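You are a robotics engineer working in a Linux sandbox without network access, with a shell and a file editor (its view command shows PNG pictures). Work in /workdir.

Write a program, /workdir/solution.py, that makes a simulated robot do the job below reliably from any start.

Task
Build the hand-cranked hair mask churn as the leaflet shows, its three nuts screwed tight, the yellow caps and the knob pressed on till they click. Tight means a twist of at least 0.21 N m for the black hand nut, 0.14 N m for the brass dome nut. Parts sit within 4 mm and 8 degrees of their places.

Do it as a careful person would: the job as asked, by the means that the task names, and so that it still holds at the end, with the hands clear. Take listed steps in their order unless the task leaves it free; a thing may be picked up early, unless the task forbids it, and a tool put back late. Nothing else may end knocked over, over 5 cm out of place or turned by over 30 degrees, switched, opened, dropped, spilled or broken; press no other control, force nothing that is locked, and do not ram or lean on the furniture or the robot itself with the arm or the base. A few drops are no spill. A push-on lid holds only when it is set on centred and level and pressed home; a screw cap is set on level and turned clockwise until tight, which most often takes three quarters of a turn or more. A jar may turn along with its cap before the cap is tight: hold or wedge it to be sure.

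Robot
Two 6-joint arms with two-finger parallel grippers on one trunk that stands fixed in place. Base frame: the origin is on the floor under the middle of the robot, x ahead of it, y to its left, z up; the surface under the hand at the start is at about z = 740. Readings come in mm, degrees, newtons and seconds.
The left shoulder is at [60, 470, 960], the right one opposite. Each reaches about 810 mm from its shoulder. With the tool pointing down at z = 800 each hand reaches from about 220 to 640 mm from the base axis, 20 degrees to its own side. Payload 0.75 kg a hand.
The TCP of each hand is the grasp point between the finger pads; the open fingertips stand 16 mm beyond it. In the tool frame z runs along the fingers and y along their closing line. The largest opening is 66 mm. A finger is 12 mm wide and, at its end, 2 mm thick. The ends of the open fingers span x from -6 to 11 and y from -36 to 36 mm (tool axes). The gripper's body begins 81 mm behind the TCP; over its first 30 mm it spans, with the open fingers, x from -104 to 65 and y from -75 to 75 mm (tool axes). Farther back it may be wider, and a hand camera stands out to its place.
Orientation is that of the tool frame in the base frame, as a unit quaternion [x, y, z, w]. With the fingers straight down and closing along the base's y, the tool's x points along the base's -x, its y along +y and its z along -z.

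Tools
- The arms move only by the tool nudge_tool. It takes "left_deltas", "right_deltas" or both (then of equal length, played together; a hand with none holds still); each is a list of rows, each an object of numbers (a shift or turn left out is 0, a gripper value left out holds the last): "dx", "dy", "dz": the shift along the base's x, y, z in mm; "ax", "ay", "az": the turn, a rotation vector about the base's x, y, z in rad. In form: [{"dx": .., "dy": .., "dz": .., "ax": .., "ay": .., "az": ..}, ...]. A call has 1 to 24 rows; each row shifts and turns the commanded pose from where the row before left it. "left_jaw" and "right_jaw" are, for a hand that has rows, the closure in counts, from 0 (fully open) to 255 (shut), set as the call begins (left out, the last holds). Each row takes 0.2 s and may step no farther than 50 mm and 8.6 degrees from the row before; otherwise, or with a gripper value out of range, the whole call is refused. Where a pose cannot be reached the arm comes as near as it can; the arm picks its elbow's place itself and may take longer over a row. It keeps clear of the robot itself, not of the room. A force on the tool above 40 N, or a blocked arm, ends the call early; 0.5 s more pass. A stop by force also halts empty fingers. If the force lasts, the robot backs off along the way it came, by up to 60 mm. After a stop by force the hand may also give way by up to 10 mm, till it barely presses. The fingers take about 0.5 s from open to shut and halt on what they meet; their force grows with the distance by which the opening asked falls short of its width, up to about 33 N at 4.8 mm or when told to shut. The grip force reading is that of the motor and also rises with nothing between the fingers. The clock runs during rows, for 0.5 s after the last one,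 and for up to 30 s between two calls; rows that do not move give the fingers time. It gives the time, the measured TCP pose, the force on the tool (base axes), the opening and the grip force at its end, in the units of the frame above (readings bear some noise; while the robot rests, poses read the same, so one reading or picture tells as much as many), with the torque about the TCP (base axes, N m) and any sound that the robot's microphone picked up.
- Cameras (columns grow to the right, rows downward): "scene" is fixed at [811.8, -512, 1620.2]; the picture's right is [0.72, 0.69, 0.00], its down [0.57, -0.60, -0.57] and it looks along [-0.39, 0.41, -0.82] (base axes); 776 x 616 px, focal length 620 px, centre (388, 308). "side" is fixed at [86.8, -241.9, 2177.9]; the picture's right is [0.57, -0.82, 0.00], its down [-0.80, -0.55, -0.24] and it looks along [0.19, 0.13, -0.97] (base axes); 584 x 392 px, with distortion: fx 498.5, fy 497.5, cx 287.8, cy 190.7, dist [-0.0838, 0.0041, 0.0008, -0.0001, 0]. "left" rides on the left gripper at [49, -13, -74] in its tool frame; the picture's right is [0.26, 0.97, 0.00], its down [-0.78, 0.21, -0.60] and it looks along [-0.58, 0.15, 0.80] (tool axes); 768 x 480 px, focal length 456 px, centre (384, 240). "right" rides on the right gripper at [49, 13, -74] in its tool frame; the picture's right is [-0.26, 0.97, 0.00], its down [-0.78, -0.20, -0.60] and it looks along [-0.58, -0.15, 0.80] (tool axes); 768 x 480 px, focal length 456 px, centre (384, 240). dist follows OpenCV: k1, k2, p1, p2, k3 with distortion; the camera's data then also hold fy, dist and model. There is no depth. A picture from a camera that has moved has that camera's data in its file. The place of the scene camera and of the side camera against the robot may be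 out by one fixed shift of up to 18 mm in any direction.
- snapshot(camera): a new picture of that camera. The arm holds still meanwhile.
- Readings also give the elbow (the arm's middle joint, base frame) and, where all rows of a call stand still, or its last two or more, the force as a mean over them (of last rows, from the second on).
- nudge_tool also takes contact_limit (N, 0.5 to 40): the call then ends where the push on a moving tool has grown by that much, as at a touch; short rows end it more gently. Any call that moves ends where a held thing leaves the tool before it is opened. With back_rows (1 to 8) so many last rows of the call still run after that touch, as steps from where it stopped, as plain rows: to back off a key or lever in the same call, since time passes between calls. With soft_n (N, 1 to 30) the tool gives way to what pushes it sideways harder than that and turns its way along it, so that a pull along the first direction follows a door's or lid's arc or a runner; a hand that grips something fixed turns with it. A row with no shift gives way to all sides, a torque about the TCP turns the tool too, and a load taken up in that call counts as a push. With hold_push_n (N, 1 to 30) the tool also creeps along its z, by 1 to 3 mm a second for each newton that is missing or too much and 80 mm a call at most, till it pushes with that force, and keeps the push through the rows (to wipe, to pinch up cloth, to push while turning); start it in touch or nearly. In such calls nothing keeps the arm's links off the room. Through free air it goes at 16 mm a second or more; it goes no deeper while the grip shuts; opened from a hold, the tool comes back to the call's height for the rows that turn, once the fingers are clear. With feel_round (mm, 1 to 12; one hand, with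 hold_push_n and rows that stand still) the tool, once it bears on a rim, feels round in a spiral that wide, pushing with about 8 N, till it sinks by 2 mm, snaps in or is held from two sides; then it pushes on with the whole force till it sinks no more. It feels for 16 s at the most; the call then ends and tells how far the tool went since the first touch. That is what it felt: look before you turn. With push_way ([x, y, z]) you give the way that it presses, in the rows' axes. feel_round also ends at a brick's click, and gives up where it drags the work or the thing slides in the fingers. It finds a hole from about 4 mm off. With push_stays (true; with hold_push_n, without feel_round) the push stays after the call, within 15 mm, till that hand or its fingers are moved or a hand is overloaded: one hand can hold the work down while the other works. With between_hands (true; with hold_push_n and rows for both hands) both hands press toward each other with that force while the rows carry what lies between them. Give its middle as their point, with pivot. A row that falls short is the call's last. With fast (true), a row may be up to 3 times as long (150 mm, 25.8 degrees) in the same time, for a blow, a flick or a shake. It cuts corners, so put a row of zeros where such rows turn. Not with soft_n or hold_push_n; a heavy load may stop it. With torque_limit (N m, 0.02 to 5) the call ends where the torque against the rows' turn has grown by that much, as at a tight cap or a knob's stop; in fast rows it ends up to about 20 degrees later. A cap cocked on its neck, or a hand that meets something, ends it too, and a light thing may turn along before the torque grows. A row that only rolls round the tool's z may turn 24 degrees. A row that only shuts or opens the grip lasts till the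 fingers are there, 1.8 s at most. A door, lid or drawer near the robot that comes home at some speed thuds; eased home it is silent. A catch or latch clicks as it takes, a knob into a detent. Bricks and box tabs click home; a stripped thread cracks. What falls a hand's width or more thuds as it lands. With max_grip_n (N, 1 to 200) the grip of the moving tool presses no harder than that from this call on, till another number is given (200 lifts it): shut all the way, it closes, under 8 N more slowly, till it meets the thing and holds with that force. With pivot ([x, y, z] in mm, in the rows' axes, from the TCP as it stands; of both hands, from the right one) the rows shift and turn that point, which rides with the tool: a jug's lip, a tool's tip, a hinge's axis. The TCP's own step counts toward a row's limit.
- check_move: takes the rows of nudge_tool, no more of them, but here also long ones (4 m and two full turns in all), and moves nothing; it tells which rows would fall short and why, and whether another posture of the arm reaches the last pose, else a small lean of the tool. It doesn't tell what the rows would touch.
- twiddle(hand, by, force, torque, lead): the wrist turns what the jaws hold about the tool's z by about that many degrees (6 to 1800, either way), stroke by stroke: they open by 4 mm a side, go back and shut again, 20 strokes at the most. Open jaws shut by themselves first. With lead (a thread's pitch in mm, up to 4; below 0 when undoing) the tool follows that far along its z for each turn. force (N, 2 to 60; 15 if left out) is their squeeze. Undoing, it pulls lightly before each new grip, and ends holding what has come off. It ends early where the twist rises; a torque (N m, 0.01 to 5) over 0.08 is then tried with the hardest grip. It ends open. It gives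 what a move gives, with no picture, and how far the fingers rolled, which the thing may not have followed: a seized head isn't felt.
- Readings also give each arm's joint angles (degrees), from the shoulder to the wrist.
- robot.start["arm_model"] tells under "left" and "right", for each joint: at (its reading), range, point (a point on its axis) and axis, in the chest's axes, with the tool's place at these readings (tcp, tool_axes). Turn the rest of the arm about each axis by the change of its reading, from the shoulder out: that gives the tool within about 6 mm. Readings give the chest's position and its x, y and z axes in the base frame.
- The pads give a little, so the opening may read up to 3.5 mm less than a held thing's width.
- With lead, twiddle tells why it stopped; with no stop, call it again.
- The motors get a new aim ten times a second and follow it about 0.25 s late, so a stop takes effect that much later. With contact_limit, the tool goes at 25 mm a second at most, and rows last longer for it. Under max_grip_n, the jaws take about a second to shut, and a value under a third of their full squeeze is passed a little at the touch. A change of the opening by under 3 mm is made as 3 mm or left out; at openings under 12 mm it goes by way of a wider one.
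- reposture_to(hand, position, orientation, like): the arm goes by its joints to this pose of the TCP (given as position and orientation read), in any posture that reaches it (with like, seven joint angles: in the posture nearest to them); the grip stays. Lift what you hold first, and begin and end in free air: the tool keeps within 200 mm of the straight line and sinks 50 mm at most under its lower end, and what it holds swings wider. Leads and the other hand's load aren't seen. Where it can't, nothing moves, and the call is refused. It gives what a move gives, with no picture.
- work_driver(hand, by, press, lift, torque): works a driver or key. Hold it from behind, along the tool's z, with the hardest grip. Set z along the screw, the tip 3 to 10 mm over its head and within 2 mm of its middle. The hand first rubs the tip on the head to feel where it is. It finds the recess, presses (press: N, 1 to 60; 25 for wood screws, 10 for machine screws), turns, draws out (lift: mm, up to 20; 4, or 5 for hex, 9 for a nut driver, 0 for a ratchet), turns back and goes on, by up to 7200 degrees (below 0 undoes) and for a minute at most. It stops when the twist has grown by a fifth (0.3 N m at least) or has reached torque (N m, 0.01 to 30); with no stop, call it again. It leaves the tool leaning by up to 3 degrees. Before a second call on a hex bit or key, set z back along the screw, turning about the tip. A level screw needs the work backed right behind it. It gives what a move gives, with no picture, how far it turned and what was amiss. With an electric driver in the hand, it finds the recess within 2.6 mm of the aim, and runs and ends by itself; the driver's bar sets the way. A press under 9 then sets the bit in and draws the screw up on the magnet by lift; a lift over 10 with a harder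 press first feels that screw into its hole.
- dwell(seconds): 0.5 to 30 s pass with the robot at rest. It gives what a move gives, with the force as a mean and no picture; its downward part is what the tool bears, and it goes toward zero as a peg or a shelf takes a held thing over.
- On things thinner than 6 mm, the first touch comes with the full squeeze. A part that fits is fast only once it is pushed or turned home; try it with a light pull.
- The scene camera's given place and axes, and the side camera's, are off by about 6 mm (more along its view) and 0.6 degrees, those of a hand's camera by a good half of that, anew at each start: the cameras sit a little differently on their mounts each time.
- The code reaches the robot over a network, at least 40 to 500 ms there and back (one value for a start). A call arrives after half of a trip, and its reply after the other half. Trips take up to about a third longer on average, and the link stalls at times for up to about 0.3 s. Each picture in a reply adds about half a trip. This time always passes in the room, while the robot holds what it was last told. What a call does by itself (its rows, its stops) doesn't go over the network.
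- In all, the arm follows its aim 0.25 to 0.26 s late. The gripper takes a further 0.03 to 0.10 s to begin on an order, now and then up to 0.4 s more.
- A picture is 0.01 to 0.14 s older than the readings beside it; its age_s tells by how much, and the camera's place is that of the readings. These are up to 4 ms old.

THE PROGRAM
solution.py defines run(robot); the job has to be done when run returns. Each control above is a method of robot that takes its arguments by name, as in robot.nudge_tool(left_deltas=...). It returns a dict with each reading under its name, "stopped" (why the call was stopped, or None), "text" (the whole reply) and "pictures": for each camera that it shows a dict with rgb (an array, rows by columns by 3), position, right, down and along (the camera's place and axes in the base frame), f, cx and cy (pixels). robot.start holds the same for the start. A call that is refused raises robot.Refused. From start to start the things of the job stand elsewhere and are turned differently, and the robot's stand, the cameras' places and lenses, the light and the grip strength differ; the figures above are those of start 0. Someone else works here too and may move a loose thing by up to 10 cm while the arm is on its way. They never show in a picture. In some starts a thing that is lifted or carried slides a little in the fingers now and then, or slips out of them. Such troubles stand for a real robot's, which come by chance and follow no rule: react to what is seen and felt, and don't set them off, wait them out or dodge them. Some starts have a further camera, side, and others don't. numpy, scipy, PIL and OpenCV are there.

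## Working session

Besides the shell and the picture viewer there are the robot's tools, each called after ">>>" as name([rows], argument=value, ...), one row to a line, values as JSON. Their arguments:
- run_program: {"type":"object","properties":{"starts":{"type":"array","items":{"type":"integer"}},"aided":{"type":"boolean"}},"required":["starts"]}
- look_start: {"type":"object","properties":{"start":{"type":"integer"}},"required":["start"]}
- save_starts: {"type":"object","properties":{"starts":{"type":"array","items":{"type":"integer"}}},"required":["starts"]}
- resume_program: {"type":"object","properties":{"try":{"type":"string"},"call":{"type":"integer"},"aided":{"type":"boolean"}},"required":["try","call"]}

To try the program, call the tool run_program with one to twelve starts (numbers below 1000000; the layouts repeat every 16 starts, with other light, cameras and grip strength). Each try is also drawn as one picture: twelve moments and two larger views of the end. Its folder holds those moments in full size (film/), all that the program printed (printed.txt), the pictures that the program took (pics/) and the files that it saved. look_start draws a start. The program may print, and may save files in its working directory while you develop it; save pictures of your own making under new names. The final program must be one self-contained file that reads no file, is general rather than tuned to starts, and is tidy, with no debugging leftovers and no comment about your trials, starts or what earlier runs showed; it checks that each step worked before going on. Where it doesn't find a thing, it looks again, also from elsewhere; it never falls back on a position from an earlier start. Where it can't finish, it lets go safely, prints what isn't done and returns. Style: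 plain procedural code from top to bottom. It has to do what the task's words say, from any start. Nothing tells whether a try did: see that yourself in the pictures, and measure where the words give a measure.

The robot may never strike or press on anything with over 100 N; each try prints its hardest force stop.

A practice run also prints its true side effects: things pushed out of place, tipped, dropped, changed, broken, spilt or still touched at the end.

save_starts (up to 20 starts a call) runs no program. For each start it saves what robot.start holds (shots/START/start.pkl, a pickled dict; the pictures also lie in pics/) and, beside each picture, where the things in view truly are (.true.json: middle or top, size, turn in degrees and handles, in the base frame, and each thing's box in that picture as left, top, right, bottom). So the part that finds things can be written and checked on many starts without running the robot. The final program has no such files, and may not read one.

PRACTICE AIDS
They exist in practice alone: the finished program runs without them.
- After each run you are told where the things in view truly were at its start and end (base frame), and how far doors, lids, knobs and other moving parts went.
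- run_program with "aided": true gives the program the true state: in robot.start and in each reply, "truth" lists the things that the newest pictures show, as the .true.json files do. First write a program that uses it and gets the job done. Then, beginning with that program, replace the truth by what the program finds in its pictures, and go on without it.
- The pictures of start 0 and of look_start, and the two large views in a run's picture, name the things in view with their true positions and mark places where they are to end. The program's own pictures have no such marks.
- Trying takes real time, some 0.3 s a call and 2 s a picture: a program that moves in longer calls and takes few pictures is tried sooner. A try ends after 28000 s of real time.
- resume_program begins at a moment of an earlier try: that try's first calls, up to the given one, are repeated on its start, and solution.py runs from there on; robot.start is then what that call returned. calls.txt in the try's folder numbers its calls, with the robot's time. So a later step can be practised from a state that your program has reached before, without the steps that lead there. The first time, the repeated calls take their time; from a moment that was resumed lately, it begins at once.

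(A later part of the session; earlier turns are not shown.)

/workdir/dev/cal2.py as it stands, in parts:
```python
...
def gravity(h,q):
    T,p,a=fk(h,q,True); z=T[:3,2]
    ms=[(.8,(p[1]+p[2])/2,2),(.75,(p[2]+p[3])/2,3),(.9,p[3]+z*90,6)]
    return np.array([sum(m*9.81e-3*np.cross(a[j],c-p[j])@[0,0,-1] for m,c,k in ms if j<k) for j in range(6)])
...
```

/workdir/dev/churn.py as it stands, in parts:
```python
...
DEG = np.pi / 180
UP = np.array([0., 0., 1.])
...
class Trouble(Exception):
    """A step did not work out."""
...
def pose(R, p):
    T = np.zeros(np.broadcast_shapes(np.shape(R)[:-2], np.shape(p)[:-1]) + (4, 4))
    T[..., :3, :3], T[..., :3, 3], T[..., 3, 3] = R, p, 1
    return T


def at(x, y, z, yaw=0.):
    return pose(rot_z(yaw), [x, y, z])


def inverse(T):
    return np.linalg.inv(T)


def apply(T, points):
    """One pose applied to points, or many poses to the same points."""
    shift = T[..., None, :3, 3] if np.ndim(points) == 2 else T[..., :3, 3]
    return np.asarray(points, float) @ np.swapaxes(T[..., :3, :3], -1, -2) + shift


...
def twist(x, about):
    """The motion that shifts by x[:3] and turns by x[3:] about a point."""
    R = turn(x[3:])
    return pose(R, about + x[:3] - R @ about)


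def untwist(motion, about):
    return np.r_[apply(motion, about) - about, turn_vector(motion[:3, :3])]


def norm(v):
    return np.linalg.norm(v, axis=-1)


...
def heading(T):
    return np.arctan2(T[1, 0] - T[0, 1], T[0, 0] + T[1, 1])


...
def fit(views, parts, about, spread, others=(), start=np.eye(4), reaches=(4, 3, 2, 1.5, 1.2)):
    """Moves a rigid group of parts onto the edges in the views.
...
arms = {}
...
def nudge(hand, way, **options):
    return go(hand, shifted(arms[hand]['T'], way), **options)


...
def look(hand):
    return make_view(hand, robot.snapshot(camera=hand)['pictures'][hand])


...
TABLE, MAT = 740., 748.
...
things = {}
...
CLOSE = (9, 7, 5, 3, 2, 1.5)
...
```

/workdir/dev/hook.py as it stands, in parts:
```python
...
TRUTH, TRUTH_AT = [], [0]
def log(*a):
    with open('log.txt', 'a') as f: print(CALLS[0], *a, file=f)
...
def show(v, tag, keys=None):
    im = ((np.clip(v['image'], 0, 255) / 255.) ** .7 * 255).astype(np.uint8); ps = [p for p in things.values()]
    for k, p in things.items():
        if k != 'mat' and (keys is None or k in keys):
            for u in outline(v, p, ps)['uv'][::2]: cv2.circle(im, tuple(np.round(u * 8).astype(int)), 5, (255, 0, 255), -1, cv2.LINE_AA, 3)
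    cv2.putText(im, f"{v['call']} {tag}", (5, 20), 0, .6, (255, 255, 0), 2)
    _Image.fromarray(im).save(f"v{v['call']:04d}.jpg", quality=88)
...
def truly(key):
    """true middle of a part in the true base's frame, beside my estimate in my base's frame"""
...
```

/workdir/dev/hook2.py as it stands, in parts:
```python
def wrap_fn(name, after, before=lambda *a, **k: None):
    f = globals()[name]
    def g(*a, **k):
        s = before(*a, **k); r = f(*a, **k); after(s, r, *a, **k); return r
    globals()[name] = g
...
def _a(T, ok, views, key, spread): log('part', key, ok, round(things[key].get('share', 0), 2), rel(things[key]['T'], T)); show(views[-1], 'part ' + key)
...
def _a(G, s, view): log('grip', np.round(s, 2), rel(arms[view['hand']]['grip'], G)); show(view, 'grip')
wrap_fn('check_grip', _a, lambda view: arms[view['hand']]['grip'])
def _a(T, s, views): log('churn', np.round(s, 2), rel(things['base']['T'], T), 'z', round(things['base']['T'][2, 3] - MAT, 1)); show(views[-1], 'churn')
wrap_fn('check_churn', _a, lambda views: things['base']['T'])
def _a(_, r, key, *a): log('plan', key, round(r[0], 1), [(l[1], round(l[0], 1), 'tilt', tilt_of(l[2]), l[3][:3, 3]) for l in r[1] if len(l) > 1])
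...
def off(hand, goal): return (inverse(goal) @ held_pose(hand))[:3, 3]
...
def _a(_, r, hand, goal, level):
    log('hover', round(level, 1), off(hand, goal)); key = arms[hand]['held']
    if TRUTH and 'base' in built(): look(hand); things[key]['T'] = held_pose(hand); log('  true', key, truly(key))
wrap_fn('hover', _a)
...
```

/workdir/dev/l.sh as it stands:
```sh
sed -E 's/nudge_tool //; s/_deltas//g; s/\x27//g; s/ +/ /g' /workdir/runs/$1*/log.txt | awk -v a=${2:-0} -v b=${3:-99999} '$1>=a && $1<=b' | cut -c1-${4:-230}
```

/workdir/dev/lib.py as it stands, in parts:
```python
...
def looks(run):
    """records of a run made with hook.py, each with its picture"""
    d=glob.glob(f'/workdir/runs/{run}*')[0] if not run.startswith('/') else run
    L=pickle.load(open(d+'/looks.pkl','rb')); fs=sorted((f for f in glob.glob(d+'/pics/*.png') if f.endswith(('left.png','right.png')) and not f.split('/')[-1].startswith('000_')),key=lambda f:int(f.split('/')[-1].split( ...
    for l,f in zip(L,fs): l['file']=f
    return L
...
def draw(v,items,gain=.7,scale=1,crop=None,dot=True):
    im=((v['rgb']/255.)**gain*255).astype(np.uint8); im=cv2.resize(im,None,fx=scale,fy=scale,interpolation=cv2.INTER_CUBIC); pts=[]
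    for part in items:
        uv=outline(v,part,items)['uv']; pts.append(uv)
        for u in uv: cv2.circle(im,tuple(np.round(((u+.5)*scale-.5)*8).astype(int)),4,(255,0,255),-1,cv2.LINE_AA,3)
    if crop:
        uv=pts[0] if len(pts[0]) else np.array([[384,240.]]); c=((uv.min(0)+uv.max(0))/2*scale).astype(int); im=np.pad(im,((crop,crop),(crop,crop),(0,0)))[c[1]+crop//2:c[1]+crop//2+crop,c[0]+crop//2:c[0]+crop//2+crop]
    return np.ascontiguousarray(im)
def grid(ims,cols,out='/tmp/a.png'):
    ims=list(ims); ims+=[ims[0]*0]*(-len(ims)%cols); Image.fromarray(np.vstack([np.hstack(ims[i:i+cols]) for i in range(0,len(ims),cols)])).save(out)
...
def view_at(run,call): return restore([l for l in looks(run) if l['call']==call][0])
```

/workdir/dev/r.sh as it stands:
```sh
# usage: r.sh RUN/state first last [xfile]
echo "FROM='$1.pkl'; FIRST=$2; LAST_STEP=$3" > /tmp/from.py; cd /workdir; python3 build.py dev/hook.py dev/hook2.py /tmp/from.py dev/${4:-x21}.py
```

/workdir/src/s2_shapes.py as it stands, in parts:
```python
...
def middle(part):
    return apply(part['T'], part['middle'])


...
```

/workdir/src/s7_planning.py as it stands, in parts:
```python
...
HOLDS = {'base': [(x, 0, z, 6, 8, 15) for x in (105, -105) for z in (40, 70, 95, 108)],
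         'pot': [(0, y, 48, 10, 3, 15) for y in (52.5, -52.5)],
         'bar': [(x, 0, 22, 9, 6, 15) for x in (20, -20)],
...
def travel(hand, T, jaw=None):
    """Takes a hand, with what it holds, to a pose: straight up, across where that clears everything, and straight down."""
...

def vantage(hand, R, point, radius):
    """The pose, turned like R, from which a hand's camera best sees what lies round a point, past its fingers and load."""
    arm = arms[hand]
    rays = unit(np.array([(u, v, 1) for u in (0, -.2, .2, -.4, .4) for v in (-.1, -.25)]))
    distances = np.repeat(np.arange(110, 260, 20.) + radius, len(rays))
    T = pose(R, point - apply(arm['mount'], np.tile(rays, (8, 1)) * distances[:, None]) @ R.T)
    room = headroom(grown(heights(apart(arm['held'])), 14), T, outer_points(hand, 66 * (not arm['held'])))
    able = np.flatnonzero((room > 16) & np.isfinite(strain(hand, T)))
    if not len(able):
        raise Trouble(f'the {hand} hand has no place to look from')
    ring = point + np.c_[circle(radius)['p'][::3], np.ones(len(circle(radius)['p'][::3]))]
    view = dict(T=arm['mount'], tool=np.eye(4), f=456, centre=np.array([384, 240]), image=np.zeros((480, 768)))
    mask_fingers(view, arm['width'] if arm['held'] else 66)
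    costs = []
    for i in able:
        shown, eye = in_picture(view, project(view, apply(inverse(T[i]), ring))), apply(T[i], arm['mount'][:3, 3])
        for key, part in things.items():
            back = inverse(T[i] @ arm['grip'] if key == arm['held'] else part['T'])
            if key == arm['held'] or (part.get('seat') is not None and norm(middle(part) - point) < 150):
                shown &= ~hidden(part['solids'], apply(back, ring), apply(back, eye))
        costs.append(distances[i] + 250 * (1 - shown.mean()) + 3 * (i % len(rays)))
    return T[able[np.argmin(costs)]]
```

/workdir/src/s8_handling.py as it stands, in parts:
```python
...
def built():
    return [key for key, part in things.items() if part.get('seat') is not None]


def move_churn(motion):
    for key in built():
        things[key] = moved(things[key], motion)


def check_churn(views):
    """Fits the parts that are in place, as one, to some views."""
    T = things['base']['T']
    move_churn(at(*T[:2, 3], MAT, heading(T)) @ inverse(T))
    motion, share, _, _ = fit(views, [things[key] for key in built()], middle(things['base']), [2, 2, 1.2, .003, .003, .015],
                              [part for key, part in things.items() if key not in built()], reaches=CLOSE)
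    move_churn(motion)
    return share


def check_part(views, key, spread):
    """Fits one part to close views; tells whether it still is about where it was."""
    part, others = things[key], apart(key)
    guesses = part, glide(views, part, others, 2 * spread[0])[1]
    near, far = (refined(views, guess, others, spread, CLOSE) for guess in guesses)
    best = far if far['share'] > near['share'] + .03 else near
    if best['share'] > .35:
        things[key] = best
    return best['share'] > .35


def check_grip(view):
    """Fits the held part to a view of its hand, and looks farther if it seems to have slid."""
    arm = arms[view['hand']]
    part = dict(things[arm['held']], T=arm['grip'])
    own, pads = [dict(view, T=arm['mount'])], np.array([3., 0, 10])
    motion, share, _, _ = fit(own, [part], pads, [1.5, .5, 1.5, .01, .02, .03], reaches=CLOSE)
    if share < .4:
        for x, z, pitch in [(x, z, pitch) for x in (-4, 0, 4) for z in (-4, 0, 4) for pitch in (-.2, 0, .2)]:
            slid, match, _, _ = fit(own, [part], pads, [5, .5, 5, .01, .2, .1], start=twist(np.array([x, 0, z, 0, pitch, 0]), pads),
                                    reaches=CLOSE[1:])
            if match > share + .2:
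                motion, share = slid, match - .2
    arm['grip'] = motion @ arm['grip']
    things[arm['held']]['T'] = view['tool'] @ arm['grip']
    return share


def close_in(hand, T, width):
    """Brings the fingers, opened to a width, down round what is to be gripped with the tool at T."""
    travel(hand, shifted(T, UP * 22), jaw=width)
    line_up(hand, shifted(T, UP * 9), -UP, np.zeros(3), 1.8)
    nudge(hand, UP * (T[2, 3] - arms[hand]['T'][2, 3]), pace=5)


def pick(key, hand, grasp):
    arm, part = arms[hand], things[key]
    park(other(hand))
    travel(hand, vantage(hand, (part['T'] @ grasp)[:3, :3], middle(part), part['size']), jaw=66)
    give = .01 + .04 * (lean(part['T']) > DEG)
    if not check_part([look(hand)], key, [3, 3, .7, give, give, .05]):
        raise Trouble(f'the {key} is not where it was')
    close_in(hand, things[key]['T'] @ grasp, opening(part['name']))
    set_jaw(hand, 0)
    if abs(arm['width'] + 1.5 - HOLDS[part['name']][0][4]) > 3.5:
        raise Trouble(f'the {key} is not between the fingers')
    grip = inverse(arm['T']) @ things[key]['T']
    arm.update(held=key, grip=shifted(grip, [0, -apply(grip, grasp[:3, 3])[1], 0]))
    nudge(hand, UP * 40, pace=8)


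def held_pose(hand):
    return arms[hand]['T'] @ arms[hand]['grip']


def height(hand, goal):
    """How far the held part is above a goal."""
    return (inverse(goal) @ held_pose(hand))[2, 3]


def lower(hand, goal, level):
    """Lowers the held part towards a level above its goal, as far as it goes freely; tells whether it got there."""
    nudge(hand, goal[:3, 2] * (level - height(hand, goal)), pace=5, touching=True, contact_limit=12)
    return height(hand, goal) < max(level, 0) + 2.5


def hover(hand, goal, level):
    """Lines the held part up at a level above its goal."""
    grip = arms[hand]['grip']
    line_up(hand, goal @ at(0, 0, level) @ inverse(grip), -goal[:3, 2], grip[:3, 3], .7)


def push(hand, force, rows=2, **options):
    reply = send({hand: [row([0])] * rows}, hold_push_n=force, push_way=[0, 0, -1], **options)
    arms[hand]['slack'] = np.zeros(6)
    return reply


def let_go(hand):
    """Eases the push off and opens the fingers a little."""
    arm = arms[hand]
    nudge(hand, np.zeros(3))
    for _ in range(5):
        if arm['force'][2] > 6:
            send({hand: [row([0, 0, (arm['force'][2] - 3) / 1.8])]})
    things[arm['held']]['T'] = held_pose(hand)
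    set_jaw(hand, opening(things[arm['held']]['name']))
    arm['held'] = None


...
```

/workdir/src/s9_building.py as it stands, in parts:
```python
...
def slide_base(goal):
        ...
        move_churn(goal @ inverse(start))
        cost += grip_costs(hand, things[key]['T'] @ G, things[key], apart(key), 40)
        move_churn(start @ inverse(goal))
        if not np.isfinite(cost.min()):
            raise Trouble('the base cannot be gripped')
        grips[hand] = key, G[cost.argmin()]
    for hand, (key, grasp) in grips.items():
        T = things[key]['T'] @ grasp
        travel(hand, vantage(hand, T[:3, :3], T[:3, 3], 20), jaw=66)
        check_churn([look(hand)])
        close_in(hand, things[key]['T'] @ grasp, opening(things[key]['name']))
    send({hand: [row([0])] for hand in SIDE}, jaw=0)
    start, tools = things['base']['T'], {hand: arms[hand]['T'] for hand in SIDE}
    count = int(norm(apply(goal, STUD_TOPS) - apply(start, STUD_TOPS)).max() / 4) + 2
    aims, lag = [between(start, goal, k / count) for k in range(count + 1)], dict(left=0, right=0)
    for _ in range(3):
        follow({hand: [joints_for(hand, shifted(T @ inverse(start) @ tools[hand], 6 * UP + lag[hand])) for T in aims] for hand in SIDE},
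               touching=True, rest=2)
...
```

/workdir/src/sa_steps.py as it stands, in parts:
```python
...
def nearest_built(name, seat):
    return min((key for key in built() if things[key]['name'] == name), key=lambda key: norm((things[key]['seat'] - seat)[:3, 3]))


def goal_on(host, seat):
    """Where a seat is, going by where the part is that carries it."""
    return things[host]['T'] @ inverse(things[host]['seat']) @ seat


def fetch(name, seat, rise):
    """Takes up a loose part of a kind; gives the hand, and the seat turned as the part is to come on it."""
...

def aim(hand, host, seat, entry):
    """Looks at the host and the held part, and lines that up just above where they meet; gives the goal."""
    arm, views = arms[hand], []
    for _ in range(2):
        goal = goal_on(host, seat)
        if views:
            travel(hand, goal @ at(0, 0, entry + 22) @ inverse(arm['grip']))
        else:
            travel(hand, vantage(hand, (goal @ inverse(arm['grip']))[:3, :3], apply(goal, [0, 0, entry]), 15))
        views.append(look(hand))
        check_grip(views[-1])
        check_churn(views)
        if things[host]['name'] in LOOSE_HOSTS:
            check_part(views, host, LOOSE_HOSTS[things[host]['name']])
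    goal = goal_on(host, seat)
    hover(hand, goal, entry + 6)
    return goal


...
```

```bash
cd /workdir; cat > dev/s.sh <<'E'
# short log: no plain moves
sh /workdir/dev/l.sh $1 ${2:-0} ${3:-99999} 2000 | sed -E 's/np.float64//g; s/array//g; s/stopped in row ([0-9]+) \([a-z]+ hand\): /STOP\1 /g; s/; the commanded pose[^S]*//g; s/the force on the tool changed by as much as was asked/contact/g' | grep -v -E '^[0-9]+ \{(left|right): [0-9]+(, (left|right)_jaw: [0-9]+)?\} .* g=[0-9.]+ $' | cut -c1-${4:-200}
E
sh dev/s.sh 021
```

```text
71 plan pot 0.5 [(left, (0.5), tilt, 15, ([455.4, -1.3, 765.8]))]
75 part pot True 0.85 [-0.5 0.6 0.1] [-0.1 0.6 -0. ]
82 grip 0.67 [-1.4 -1.1 1.2] [ 0.6 -0.1 0.1]
82 churn 0.6 [-1.1 1.3 -0.5] [ 0.1 0.1 -0.4] z -0.6
85 grip 0.29 [ 1.7 -0.8 3.5] [ 0.1 -0.6 -2.3]
85 churn 0.52 [1.8 0.2 0.3] [-0. -0.1 0.9] z -0.3
89 hover 11 [ 0. 0.2 11.3]
90 true pot mine [25.3 -0.2 64.3] yaw -134.8 tilt 0.2 true [25. -1.6 55. ] yaw -42.0 tilt 1 z [19. 91.]
91 {left: 4, contact_limit: 12} t=204 l p=[407.4 -17.1 843.2] F=[-4.1 4.8 -0.9] w=1.9 g=32.9 STOP4 contactSTOP4 contact
91 lower -4 False [ 0.6 -0.8 8.6] [-4.1 4.8 -0.9]
92 {left: 2, hold_push_n: 8, push_way: [0, 0, -1], feel_round: 4} t=222 l p=[407. -14. 842.5] F=[ 5.8 -10.3 7.2] w=1.9 g=32.8 the left tool went since the first touch: [-0.7, 3.1, -0.6]
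93 {left: 3, contact_limit: 12} t=224 l p=[405.9 -14. 842.6] F=[-4. 4. -2.7] w=1.9 g=33.5 STOP3 contactSTOP3 contact
93 lower -4 False [-0.8 -0.2 8.9] [-4. 4. -2.7]
93 TROUBLE the pot does not go down
```

```bash
cd /workdir/dev; export OMP_NUM_THREADS=1; python3 - <<'E'
from lib import *
ims=[]
for run,c in (('021_start1',82),('021_start1',85)):
    v=view_at(run,c); ims.append(draw(v,[things['pot']],scale=1)); print(arms['left']['grip'], arms['left']['width'])
v=view_at('021_start1',90); ims.append(draw(v,[things['pot']],scale=1))
ims.append(np.array(Image.open(sorted(glob.glob('/workdir/runs/021_start1/film/*'))[-1]).convert('RGB').resize((768,480))))
grid(ims,2)
E
sh l.sh 021 76 90 150 | grep left:
```

```text
[[-0.84  0.48 -0.26 17.75]
 [ 0.49  0.87 -0.   52.7 ]
 [ 0.22 -0.13 -0.97 62.23]
 [ 0.    0.    0.    1.  ]] 1.9
[[-0.84  0.48 -0.26 16.37]
 [ 0.49  0.87  0.01 51.55]
 [ 0.23 -0.12 -0.97 63.43]
 [ 0.    0.    0.    1.  ]] 1.9
76 {left: 12, left_jaw: 185} t=182 l p=[519.1 187.8 832.2] F=[-0.2 -0.2 1.4] w=17.9 g=0.0 
77 {left: 4} t=183 l p=[520.1 186.4 823.2] F=[-0.1 -1.2 3.2] w=17.9 g=0.0 
78 {left: 2} t=184 l p=[519.8 186.6 814. ] F=[ 0.8 -0.1 2.4] w=17.9 g=0.0 
79 {left: 1, left_jaw: 255} t=185 l p=[519.9 186.9 813.8] F=[-2.1 -0.5 5.7] w=1.9 g=32.6 
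80 {left: 6} t=187 l p=[520.2 187.4 850.2] F=[ 1.5 -1.1 -5.8] w=1.9 g=33.5 
81 {left: 13} t=190 l p=[504.3 79.9 857.6] F=[-8. 5.9 -2.3] w=1.9 g=33.5 
83 {left: 9} t=193 l p=[507.6 77.1 957.4] F=[-2.2 1.8 -4.9] w=1.9 g=33.8 
84 {left: 13} t=196 l p=[402.7 -13.7 858.2] F=[ 0.6 -1.2 0.6] w=1.9 g=33.0 
86 {left: 4} t=198 l p=[408.2 -14.3 844.1] F=[-0.6 0.4 0. ] w=1.9 g=32.6 
87 {left: 4} t=200 l p=[406.7 -17.1 845.2] F=[-1.4 2.1 -0.4] w=1.9 g=33.1 
88 {left: 4} t=201 l p=[407.5 -15.6 843.9] F=[ 0.8 -0.9 0.3] w=1.9 g=33.2 
89 {left: 4} t=203 l p=[407.7 -16. 845.4] F=[-2.4 4. -1.2] w=1.9 g=32.9 
```

View /tmp/a.png

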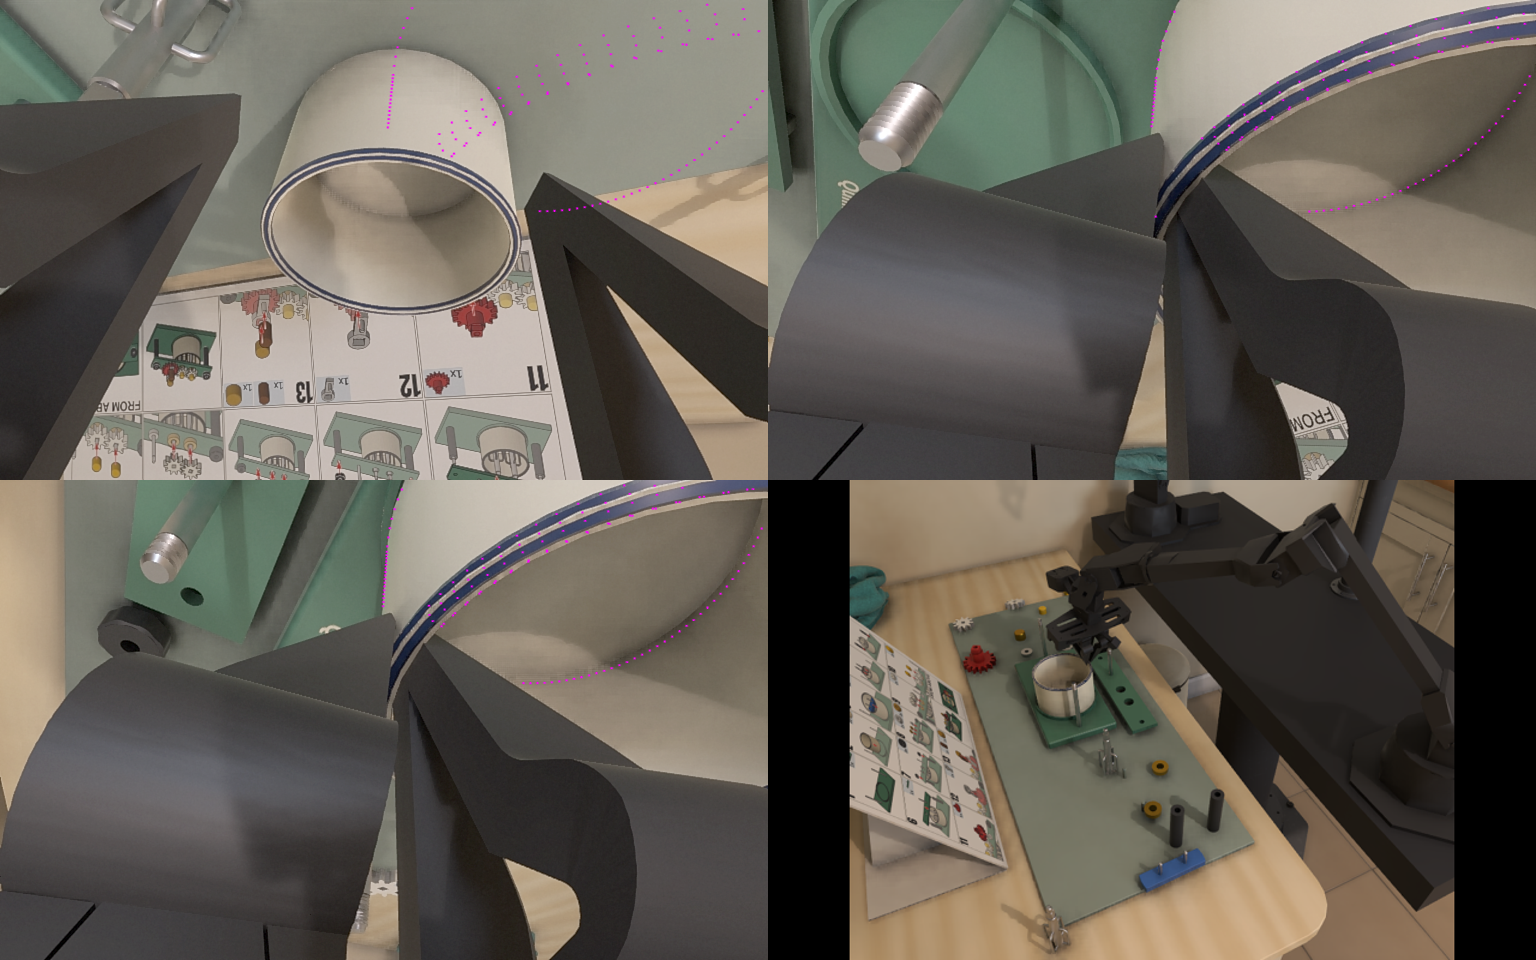

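```bash
cd /workdir/dev; export OMP_NUM_THREADS=1; ls ../runs/021_start1/pics | head -20; sed -i "s/    for l,f in zip(L,fs): l\['file'\]=f/    for l,f in zip(L,fs[len(fs)-len(L):]): l['file']=f/" lib.py; python3 - <<'E'
from lib import *
ims=[]; v=view_at('021_start1',82); G=arms['left']['grip']
for run,c in (('021_start1',82),('021_start1',85),('021_start1',90),('020_start1',85)):
    v=view_at(run,c); own=[dict(v,T=arms['left']['mount'])]; pads=np.array([3.,0,10]); res=[]
    for x in (-8,-4,0,4,8):
      for z in (-4,0,4,8,12,16):
        m,s,n,_=fit(own,[dict(things['pot'],T=G)],pads,[9,.5,9,.01,.1,.03],start=twist(np.array([x,0,z,0,0,0.]),pads),reaches=CLOSE[1:]); res.append((s,n,untwist(m,pads)*[1,1,1,57,57,57],m))
    res.sort(key=lambda r:-r[0]); print(c,[(round(r[0],2),r[1],r[2]) for r in res[:3]])
    ims.append(draw(v,[dict(things['pot'],T=v['tool']@res[0][3]@G)]))
grid(ims,2)
E
```

```text
090_right.json
090_right.png
095_left.json
095_left.png
103_left.json
103_left.png
107_left.json
107_left.png
112_left.json
112_left.png
82 [(np.float64(0.66), 132, array([-2.22, -0.57,  1.08,  0.33, -0.18, -0.87])), (np.float64(0.54), 131, array([-0.74, -0.8 ,  1.22,  0.17, -1.1 , -0.54])), (np.float64(0.5), 135, array([-2.97, -0.64,  2.44,  0.08,  0.34, -0.21]))]
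85 [(np.float64(0.73), 142, array([-1.24, -0.62,  7.65,  0.62,  0.11, -1.67])), (np.float64(0.56), 137, array([ 0.4 , -0.94,  7.85,  0.41, -0.72, -1.23])), (np.float64(0.54), 130, array([ 1.2 , -1.08,  7.88,  0.32, -1.13, -1.06]))]
90 [(np.float64(0.62), 145, array([-1.02, -0.41, 14.  ,  0.68, -1.4 , -1.51])), (np.float64(0.54), 142, array([-1.16, -0.44, 11.55,  0.62, -1.69, -1.35])), (np.float64(0.41), 154, array([ 3.22, -0.16, 17.01, -0.04, -0.59,  0.12]))]
85 [(np.float64(0.76), 145, array([-1.66, -0.64,  8.19,  0.6 ,  0.35, -1.62])), (np.float64(0.61), 153, array([-1.96, -0.76,  9.24,  0.37,  0.85, -1.04])), (np.float64(0.59), 143, array([-0.05, -0.93,  8.26,  0.42, -0.49, -1.25]))]
```

View /tmp/a.png

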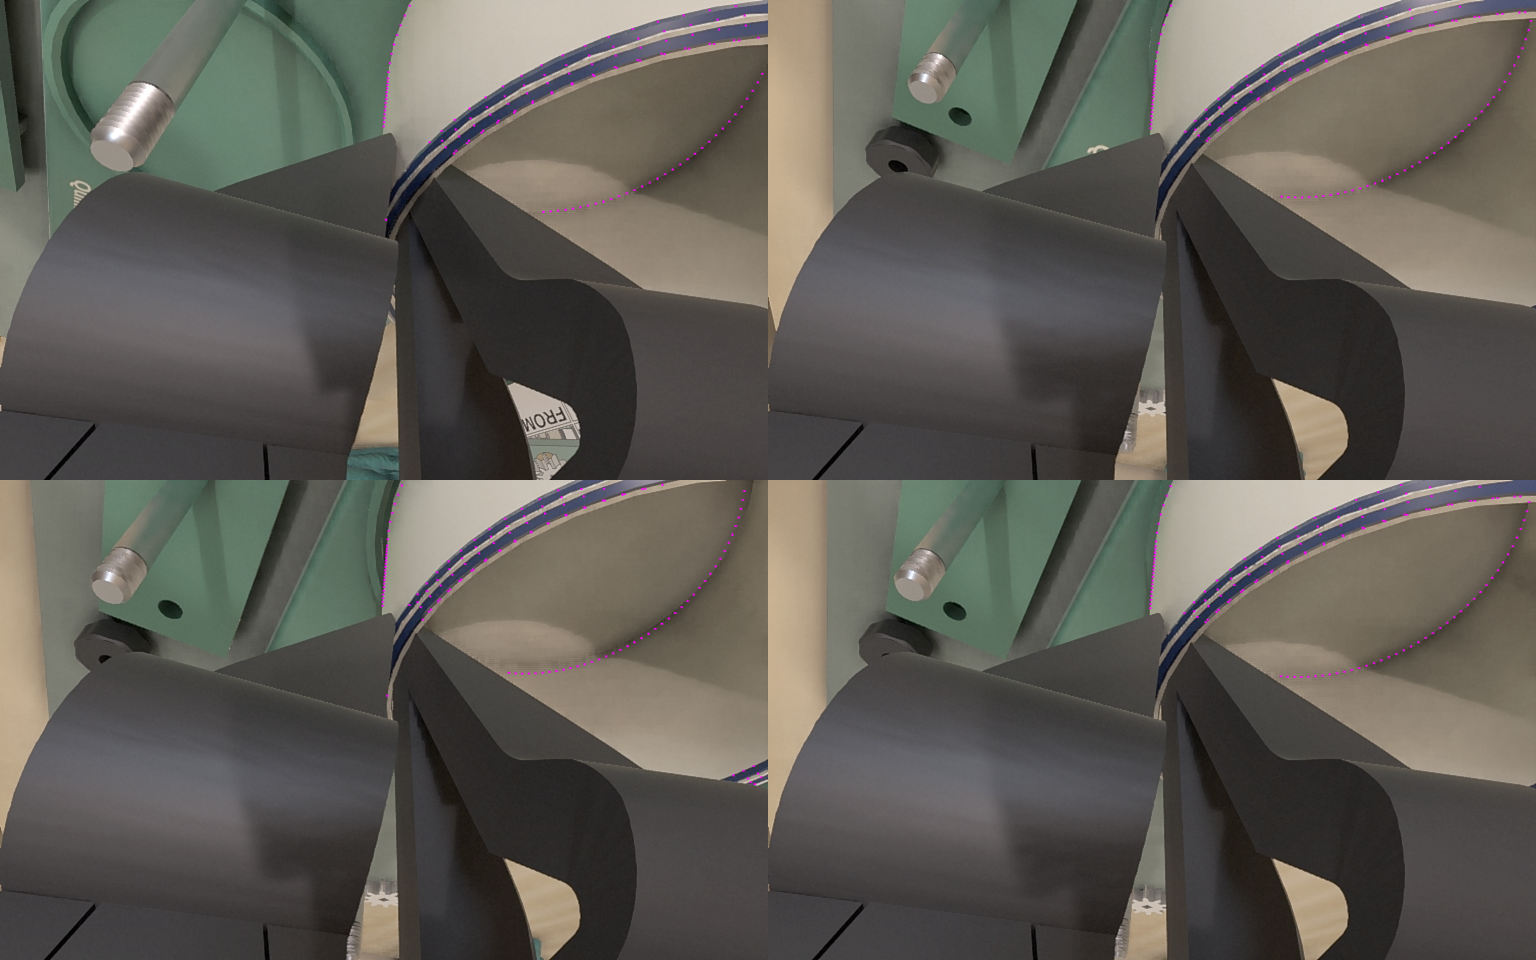

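```bash
cd /workdir
python3 - <<'E'
p='/workdir/src/s8_handling.py'; s=open(p).read()
a=s.index('def check_churn'); b=s.index('def check_part')
s=s[:a]+'''def check_churn(view, again=False):
    """Fits the parts that are in place, as one, to a view; again means that a view from close by was fitted just before."""
    T = things['base']['T']
    if not again:
        move_churn(at(*T[:2, 3], MAT, heading(T)) @ inverse(T))
    spread = [.5, .5, .5, .001, .001, .002] if again else [1.5, 1.5, 1.2, .003, .003, .007]
    motion, share, count, _ = fit([view], [things[key] for key in built()], apply(view['tool'], np.zeros(3)), spread,
                                  [part for key, part in things.items() if key not in built()], reaches=CLOSE[2 * again:])
    if count > 50 and share > .45:
        move_churn(motion)
    return share


'''+s[b:]
a=s.index('def check_grip'); b=s.index('def close_in')
s=s[:a]+'''def check_grip(view):
    """Fits the held part to a view of its hand; it may have slid down between the pads, or swung."""
    arm = arms[view['hand']]
    own, pads = [dict(view, T=arm['mount'])], np.array([3., 0, 10])
    down = -view['tool'][2, :3] * [1, 0, 1]
    best = (-1,)
    for slides, swings in (([0], [0]), (np.arange(1.5, 16, 1.5), [0]), (np.arange(-6, 10, 3), (-.3, -.2, -.1, .1, .2, .3))):
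        for slide, swing in [(slide, swing) for slide in slides for swing in swings]:
            part = dict(things[arm['held']], T=twist(np.r_[slide * down, 0, swing, 0], pads) @ arm['grip'])
            motion, share, _, _ = fit(own, [part], pads, [1.5, .5, 1.2, .01, .02 + .03 * (swing != 0), .03], reaches=CLOSE[1:])
            best = max(best, (share - .08 * (slide != 0) - .12 * (swing != 0), motion @ part['T']), key=lambda guess: guess[0])
        if best[0] > (.8 if len(slides) == 1 else .42):
            break
    arm['grip'] = best[1]
    things[arm['held']]['T'] = view['tool'] @ arm['grip']
    return best[0]


'''+s[b:]
s=s.replace('''    return (inverse(goal) @ held_pose(hand))[2, 3]
''','''    return (inverse(goal) @ held_pose(hand))[2, 3]


def aside(hand, goal):
    return norm((inverse(goal) @ held_pose(hand))[:2, 3])
''')
open(p,'w').write(s)
p='/workdir/src/s9_building.py'; s=open(p).read()
s=s.replace("check_churn([look(hand)])","check_churn(look(hand))")
open(p,'w').write(s)
p='/workdir/src/s7_planning.py'; s=open(p).read()
s=s.replace("'pot': [(0, y, 48, 10, 3, 15)","'pot': [(0, y, 42, 10, 3, 15)")
s=s.replace("def vantage(hand, R, point, radius):\n    \"\"\"The pose, turned like R, from which","def vantage(hand, near, point, radius):\n    \"\"\"The pose, close to near and turned like it, from which")
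s=s.replace("    arm = arms[hand]\n    rays =","    arm, R = arms[hand], near[:3, :3]\n    rays =")
s=s.replace("+ 3 * (i % len(rays)))","+ 3 * (i % len(rays)) + .5 * norm(T[i, :3, 3] - near[:3, 3]))")
open(p,'w').write(s)
p='/workdir/src/s8_handling.py'; s=open(p).read()
s=s.replace("vantage(hand, (part['T'] @ grasp)[:3, :3], middle","vantage(hand, part['T'] @ grasp, middle")
open(p,'w').write(s)
p='/workdir/src/s9_building.py'; s=open(p).read()
s=s.replace("vantage(hand, T[:3, :3], T[:3, 3], 20)","vantage(hand, T, T[:3, 3], 20)")
open(p,'w').write(s)
p='/workdir/src/sa_steps.py'; s=open(p).read()
a=s.index('def aim(')
s=s[:a]+'''# How far the parts that others go on may have shifted and turned in their seats.
PLAY = {'pot': [.7, .7, .2, .002, .002, .01], 'bar': [1.5, 1.5, .3, .003, .003, .04], 'paddle': [1, 1, .3, .012, .012, .05],
        'bridge': [.4, .4, .2, .004, .002, .003], 'big gear': [.4, .4, .3, .01, .01, .07], 'crank': [.7, .7, .3, .01, .01, .06]}


def aim(hand, host, seat, entry):
    """Looks at the host and the held part, and lines that up just above where they meet; gives the goal."""
    arm, goal = arms[hand], goal_on(host, seat)
    travel(hand, vantage(hand, goal @ at(0, 0, entry + 20) @ inverse(arm['grip']), apply(goal, [0, 0, entry]), 15))
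    view = look(hand)
    check_grip(view)
    check_churn(view)
    if things[host]['name'] in PLAY:
        check_part([view], host, PLAY[things[host]['name']])
    goal = goal_on(host, seat)
    travel(hand, goal @ at(0, 0, entry + 24) @ inverse(arm['grip']))
    for again in range(3):
        hover(hand, goal, entry + 10)
        view = look(hand)
        check_grip(view)
        if not again:
            check_churn(view, again=True)
        goal = goal_on(host, seat)
        if aside(hand, goal) < .8 and height(hand, goal) > entry + 2:
            break
    return goal


def enter(hand, goal, level):
    """Lowers the held part to a level, and feels round for the way if it is held up; tells whether it got there."""
    if lower(hand, goal, level):
        return True
    check_grip(look(hand))
    if height(hand, goal) > max(level, 0) + 2.5:
        push(hand, 8, feel_round=4)
    return height(hand, goal) < max(level, 0) + 2.5 or lower(hand, goal, level)


def verify(hand, key):
    """Looks whether a part that was let go sits where it should."""
    part = things[key]
    travel(hand, vantage(hand, arms[hand]['T'], middle(part), min(part['size'], 40)), jaw=66)
    view = look(hand)
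    check_churn(view)
    return check_part([view], key, [2, 2, 1.5, .015, .015, .06])


def install(name, place, host_name, entry):
    seat = at(*place[:3], place[3] * DEG)
    host = nearest_built(host_name, seat)
    hand, seat = fetch(name, seat, entry + 25)
    key = arms[hand]['held']
    for _ in range(3):
        goal = aim(hand, host, seat, entry)
        if (entry < 12 or enter(hand, goal, entry - 8)) and enter(hand, goal, -4):
            break
        nudge(hand, UP * (entry + 15 - height(hand, goal)), pace=8)
    else:
        raise Trouble(f'the {key} does not go into its place')
    let_go(hand)
    things[key].update(seat=seat, T=goal)
    verify(hand, key)
    return key
'''
open(p,'w').write(s)
p='/workdir/dev/hook2.py'; s=open(p).read()
s=s.replace("def _a(T, s, views): log('churn'","def _a(T, s, view, again=False): log('churn'").replace("show(views[-1], 'churn')","show(view, 'churn')").replace("wrap_fn('check_churn', _a, lambda views:","wrap_fn('check_churn', _a, lambda view, again=False:")
s=s.replace("""    log('hover', round(level, 1), off(hand, goal)); key = arms[hand]['held']
    if TRUTH and 'base' in built(): look(hand); things[key]['T'] = held_pose(hand); log('  true', key, truly(key))""","""    log('hover', round(level, 1), off(hand, goal))""")
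s+='''def _a(_, goal, hand, host, seat, entry): key = arms[hand]['held']; log('aimed', key, off(hand, goal), truly(key), '| host', truly(host) if host != 'base' else '')
wrap_fn('aim', _a)
'''
open(p,'w').write(s)
E
sh dev/r.sh 020_start1/state_slid 0 6
```

```text
(no output)
```

>>> resume_program(try="020_start1", call=71, aided=true)

```text
start 1: the program ran to its end; ended at 500 s after 190 calls; force stops 0; side effects: none; picture: runs/022_start1/film.png
truly, at the start (base frame, mm): churn base middle [493.0, 10.0, 808.0], turned -90.0 degrees; enamel pot middle [550.0, 232.0, 783.0], turned -90.0 degrees; pivot bar middle [435.0, 402.0, 768.0], turned -178.0 degrees; wire paddle middle [447.0, 187.0, 800.0], turned -49.0 degrees; black sleeve middle [408.0, 360.0, 789.0], turned -90.0 degrees; brass bush middle [369.0, 225.0, 755.0], turned 34.0 degrees; small gear middle [587.0, -359.0, 754.0], turned 159.0 degrees; wire paddle middle [615.0, 427.0, 792.0], turned -40.0 degrees; black sleeve middle [343.0, 360.0, 789.0], turned -90.0 degrees; brass bush middle [417.0, 298.0, 755.0], turned 119.0 degrees; small gear middle [457.0, -399.0, 752.0], turned -47.0 degrees; green bridge middle [353.0, 10.0, 791.0], turned -90.0 degrees; steel collar middle [484.0, -195.0, 752.0], turned 77.0 degrees; big gear middle [583.0, -204.0, 770.0], turned 151.0 degrees; crank arm middle [403.0, -195.0, 761.0], turned -90.0 degrees; yellow shaft cap middle [324.0, -403.0, 749.0], turned -4.0 degrees
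truly, at the end (base frame, mm): churn base middle [458.0, -26.0, 808.0], turned -91.0 degrees; enamel pot middle [458.0, 0.0, 801.0], turned -112.0 degrees; pivot bar middle [460.0, 0.0, 790.0], turned -90.0 degrees; wire paddle middle [460.0, 20.0, 834.0], turned -90.0 degrees; black sleeve middle [457.0, -131.0, 807.0], turned -163.0 degrees; brass bush middle [369.0, 225.0, 755.0], turned 34.0 degrees; small gear middle [587.0, -359.0, 754.0], turned 159.0 degrees; wire paddle middle [460.0, -20.0, 834.0], turned -91.0 degrees; black sleeve middle [459.0, 79.0, 807.0], turned -75.0 degrees; brass bush middle [417.0, 298.0, 755.0], turned 119.0 degrees; small gear middle [457.0, -399.0, 752.0], turned -47.0 degrees; green bridge middle [458.0, -26.0, 883.0], turned -90.0 degrees; steel collar middle [484.0, -195.0, 752.0], turned 77.0 degrees; big gear middle [583.0, -204.0, 770.0], turned 151.0 degrees; crank arm middle [403.0, -195.0, 761.0], turned -90.0 degrees; yellow shaft cap middle [324.0, -403.0, 749.0], turned -4.0 degrees
94 verify pot True 0.82 mine [25.8  0.4 52.2] yaw -120.0 tilt 0.2 true [26.   0.5 53. ] yaw -21.0 tilt 0 z [18. 88.]
94 saved 0 t=207
122 verify bar True 0.72 mine [25.6  1.2 41. ] yaw 0.7 tilt 0.3 true [27.   1.5 42. ] yaw 1.0 tilt 0 z [22. 62.]
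122 saved 1 t=255
149 verify paddle True 0.6 mine [ 5.3 -0.2 84.6] yaw -90.6 tilt 0.5 true [ 6.  -0.9 86. ] yaw 1.0 tilt 0 z [ 34. 137.]
149 saved 2 t=300
171 verify paddle 2 True 0.58 mine [45.  -0.6 84.8] yaw -90.5 tilt 0.1 true [46.  -1.2 86. ] yaw 1.0 tilt 0 z [ 34. 137.]
171 saved 3 t=334
210 verify sleeve 2 True 0.87 mine [-104.9   -0.3   58.7] yaw -165.0 tilt 0.3 true [-105.    -0.8   59. ] yaw -72.0 tilt 0 z [ 18. 100.]
210 saved 4 t=407
236 verify sleeve True 0.89 mine [105.1   1.1  59.3] yaw -75.0 tilt 0.1 true [105.    0.8  59. ] yaw 16.0 tilt 0 z [ 18. 100.]
236 saved 5 t=456
261 verify bridge True 0.75 mine [  0.1   0.1 135.8] yaw 0.1 tilt 0.1 true [  0.   0. 135.] yaw 1.0 tilt 0 z [100. 171.]
261 saved 6 t=499
```

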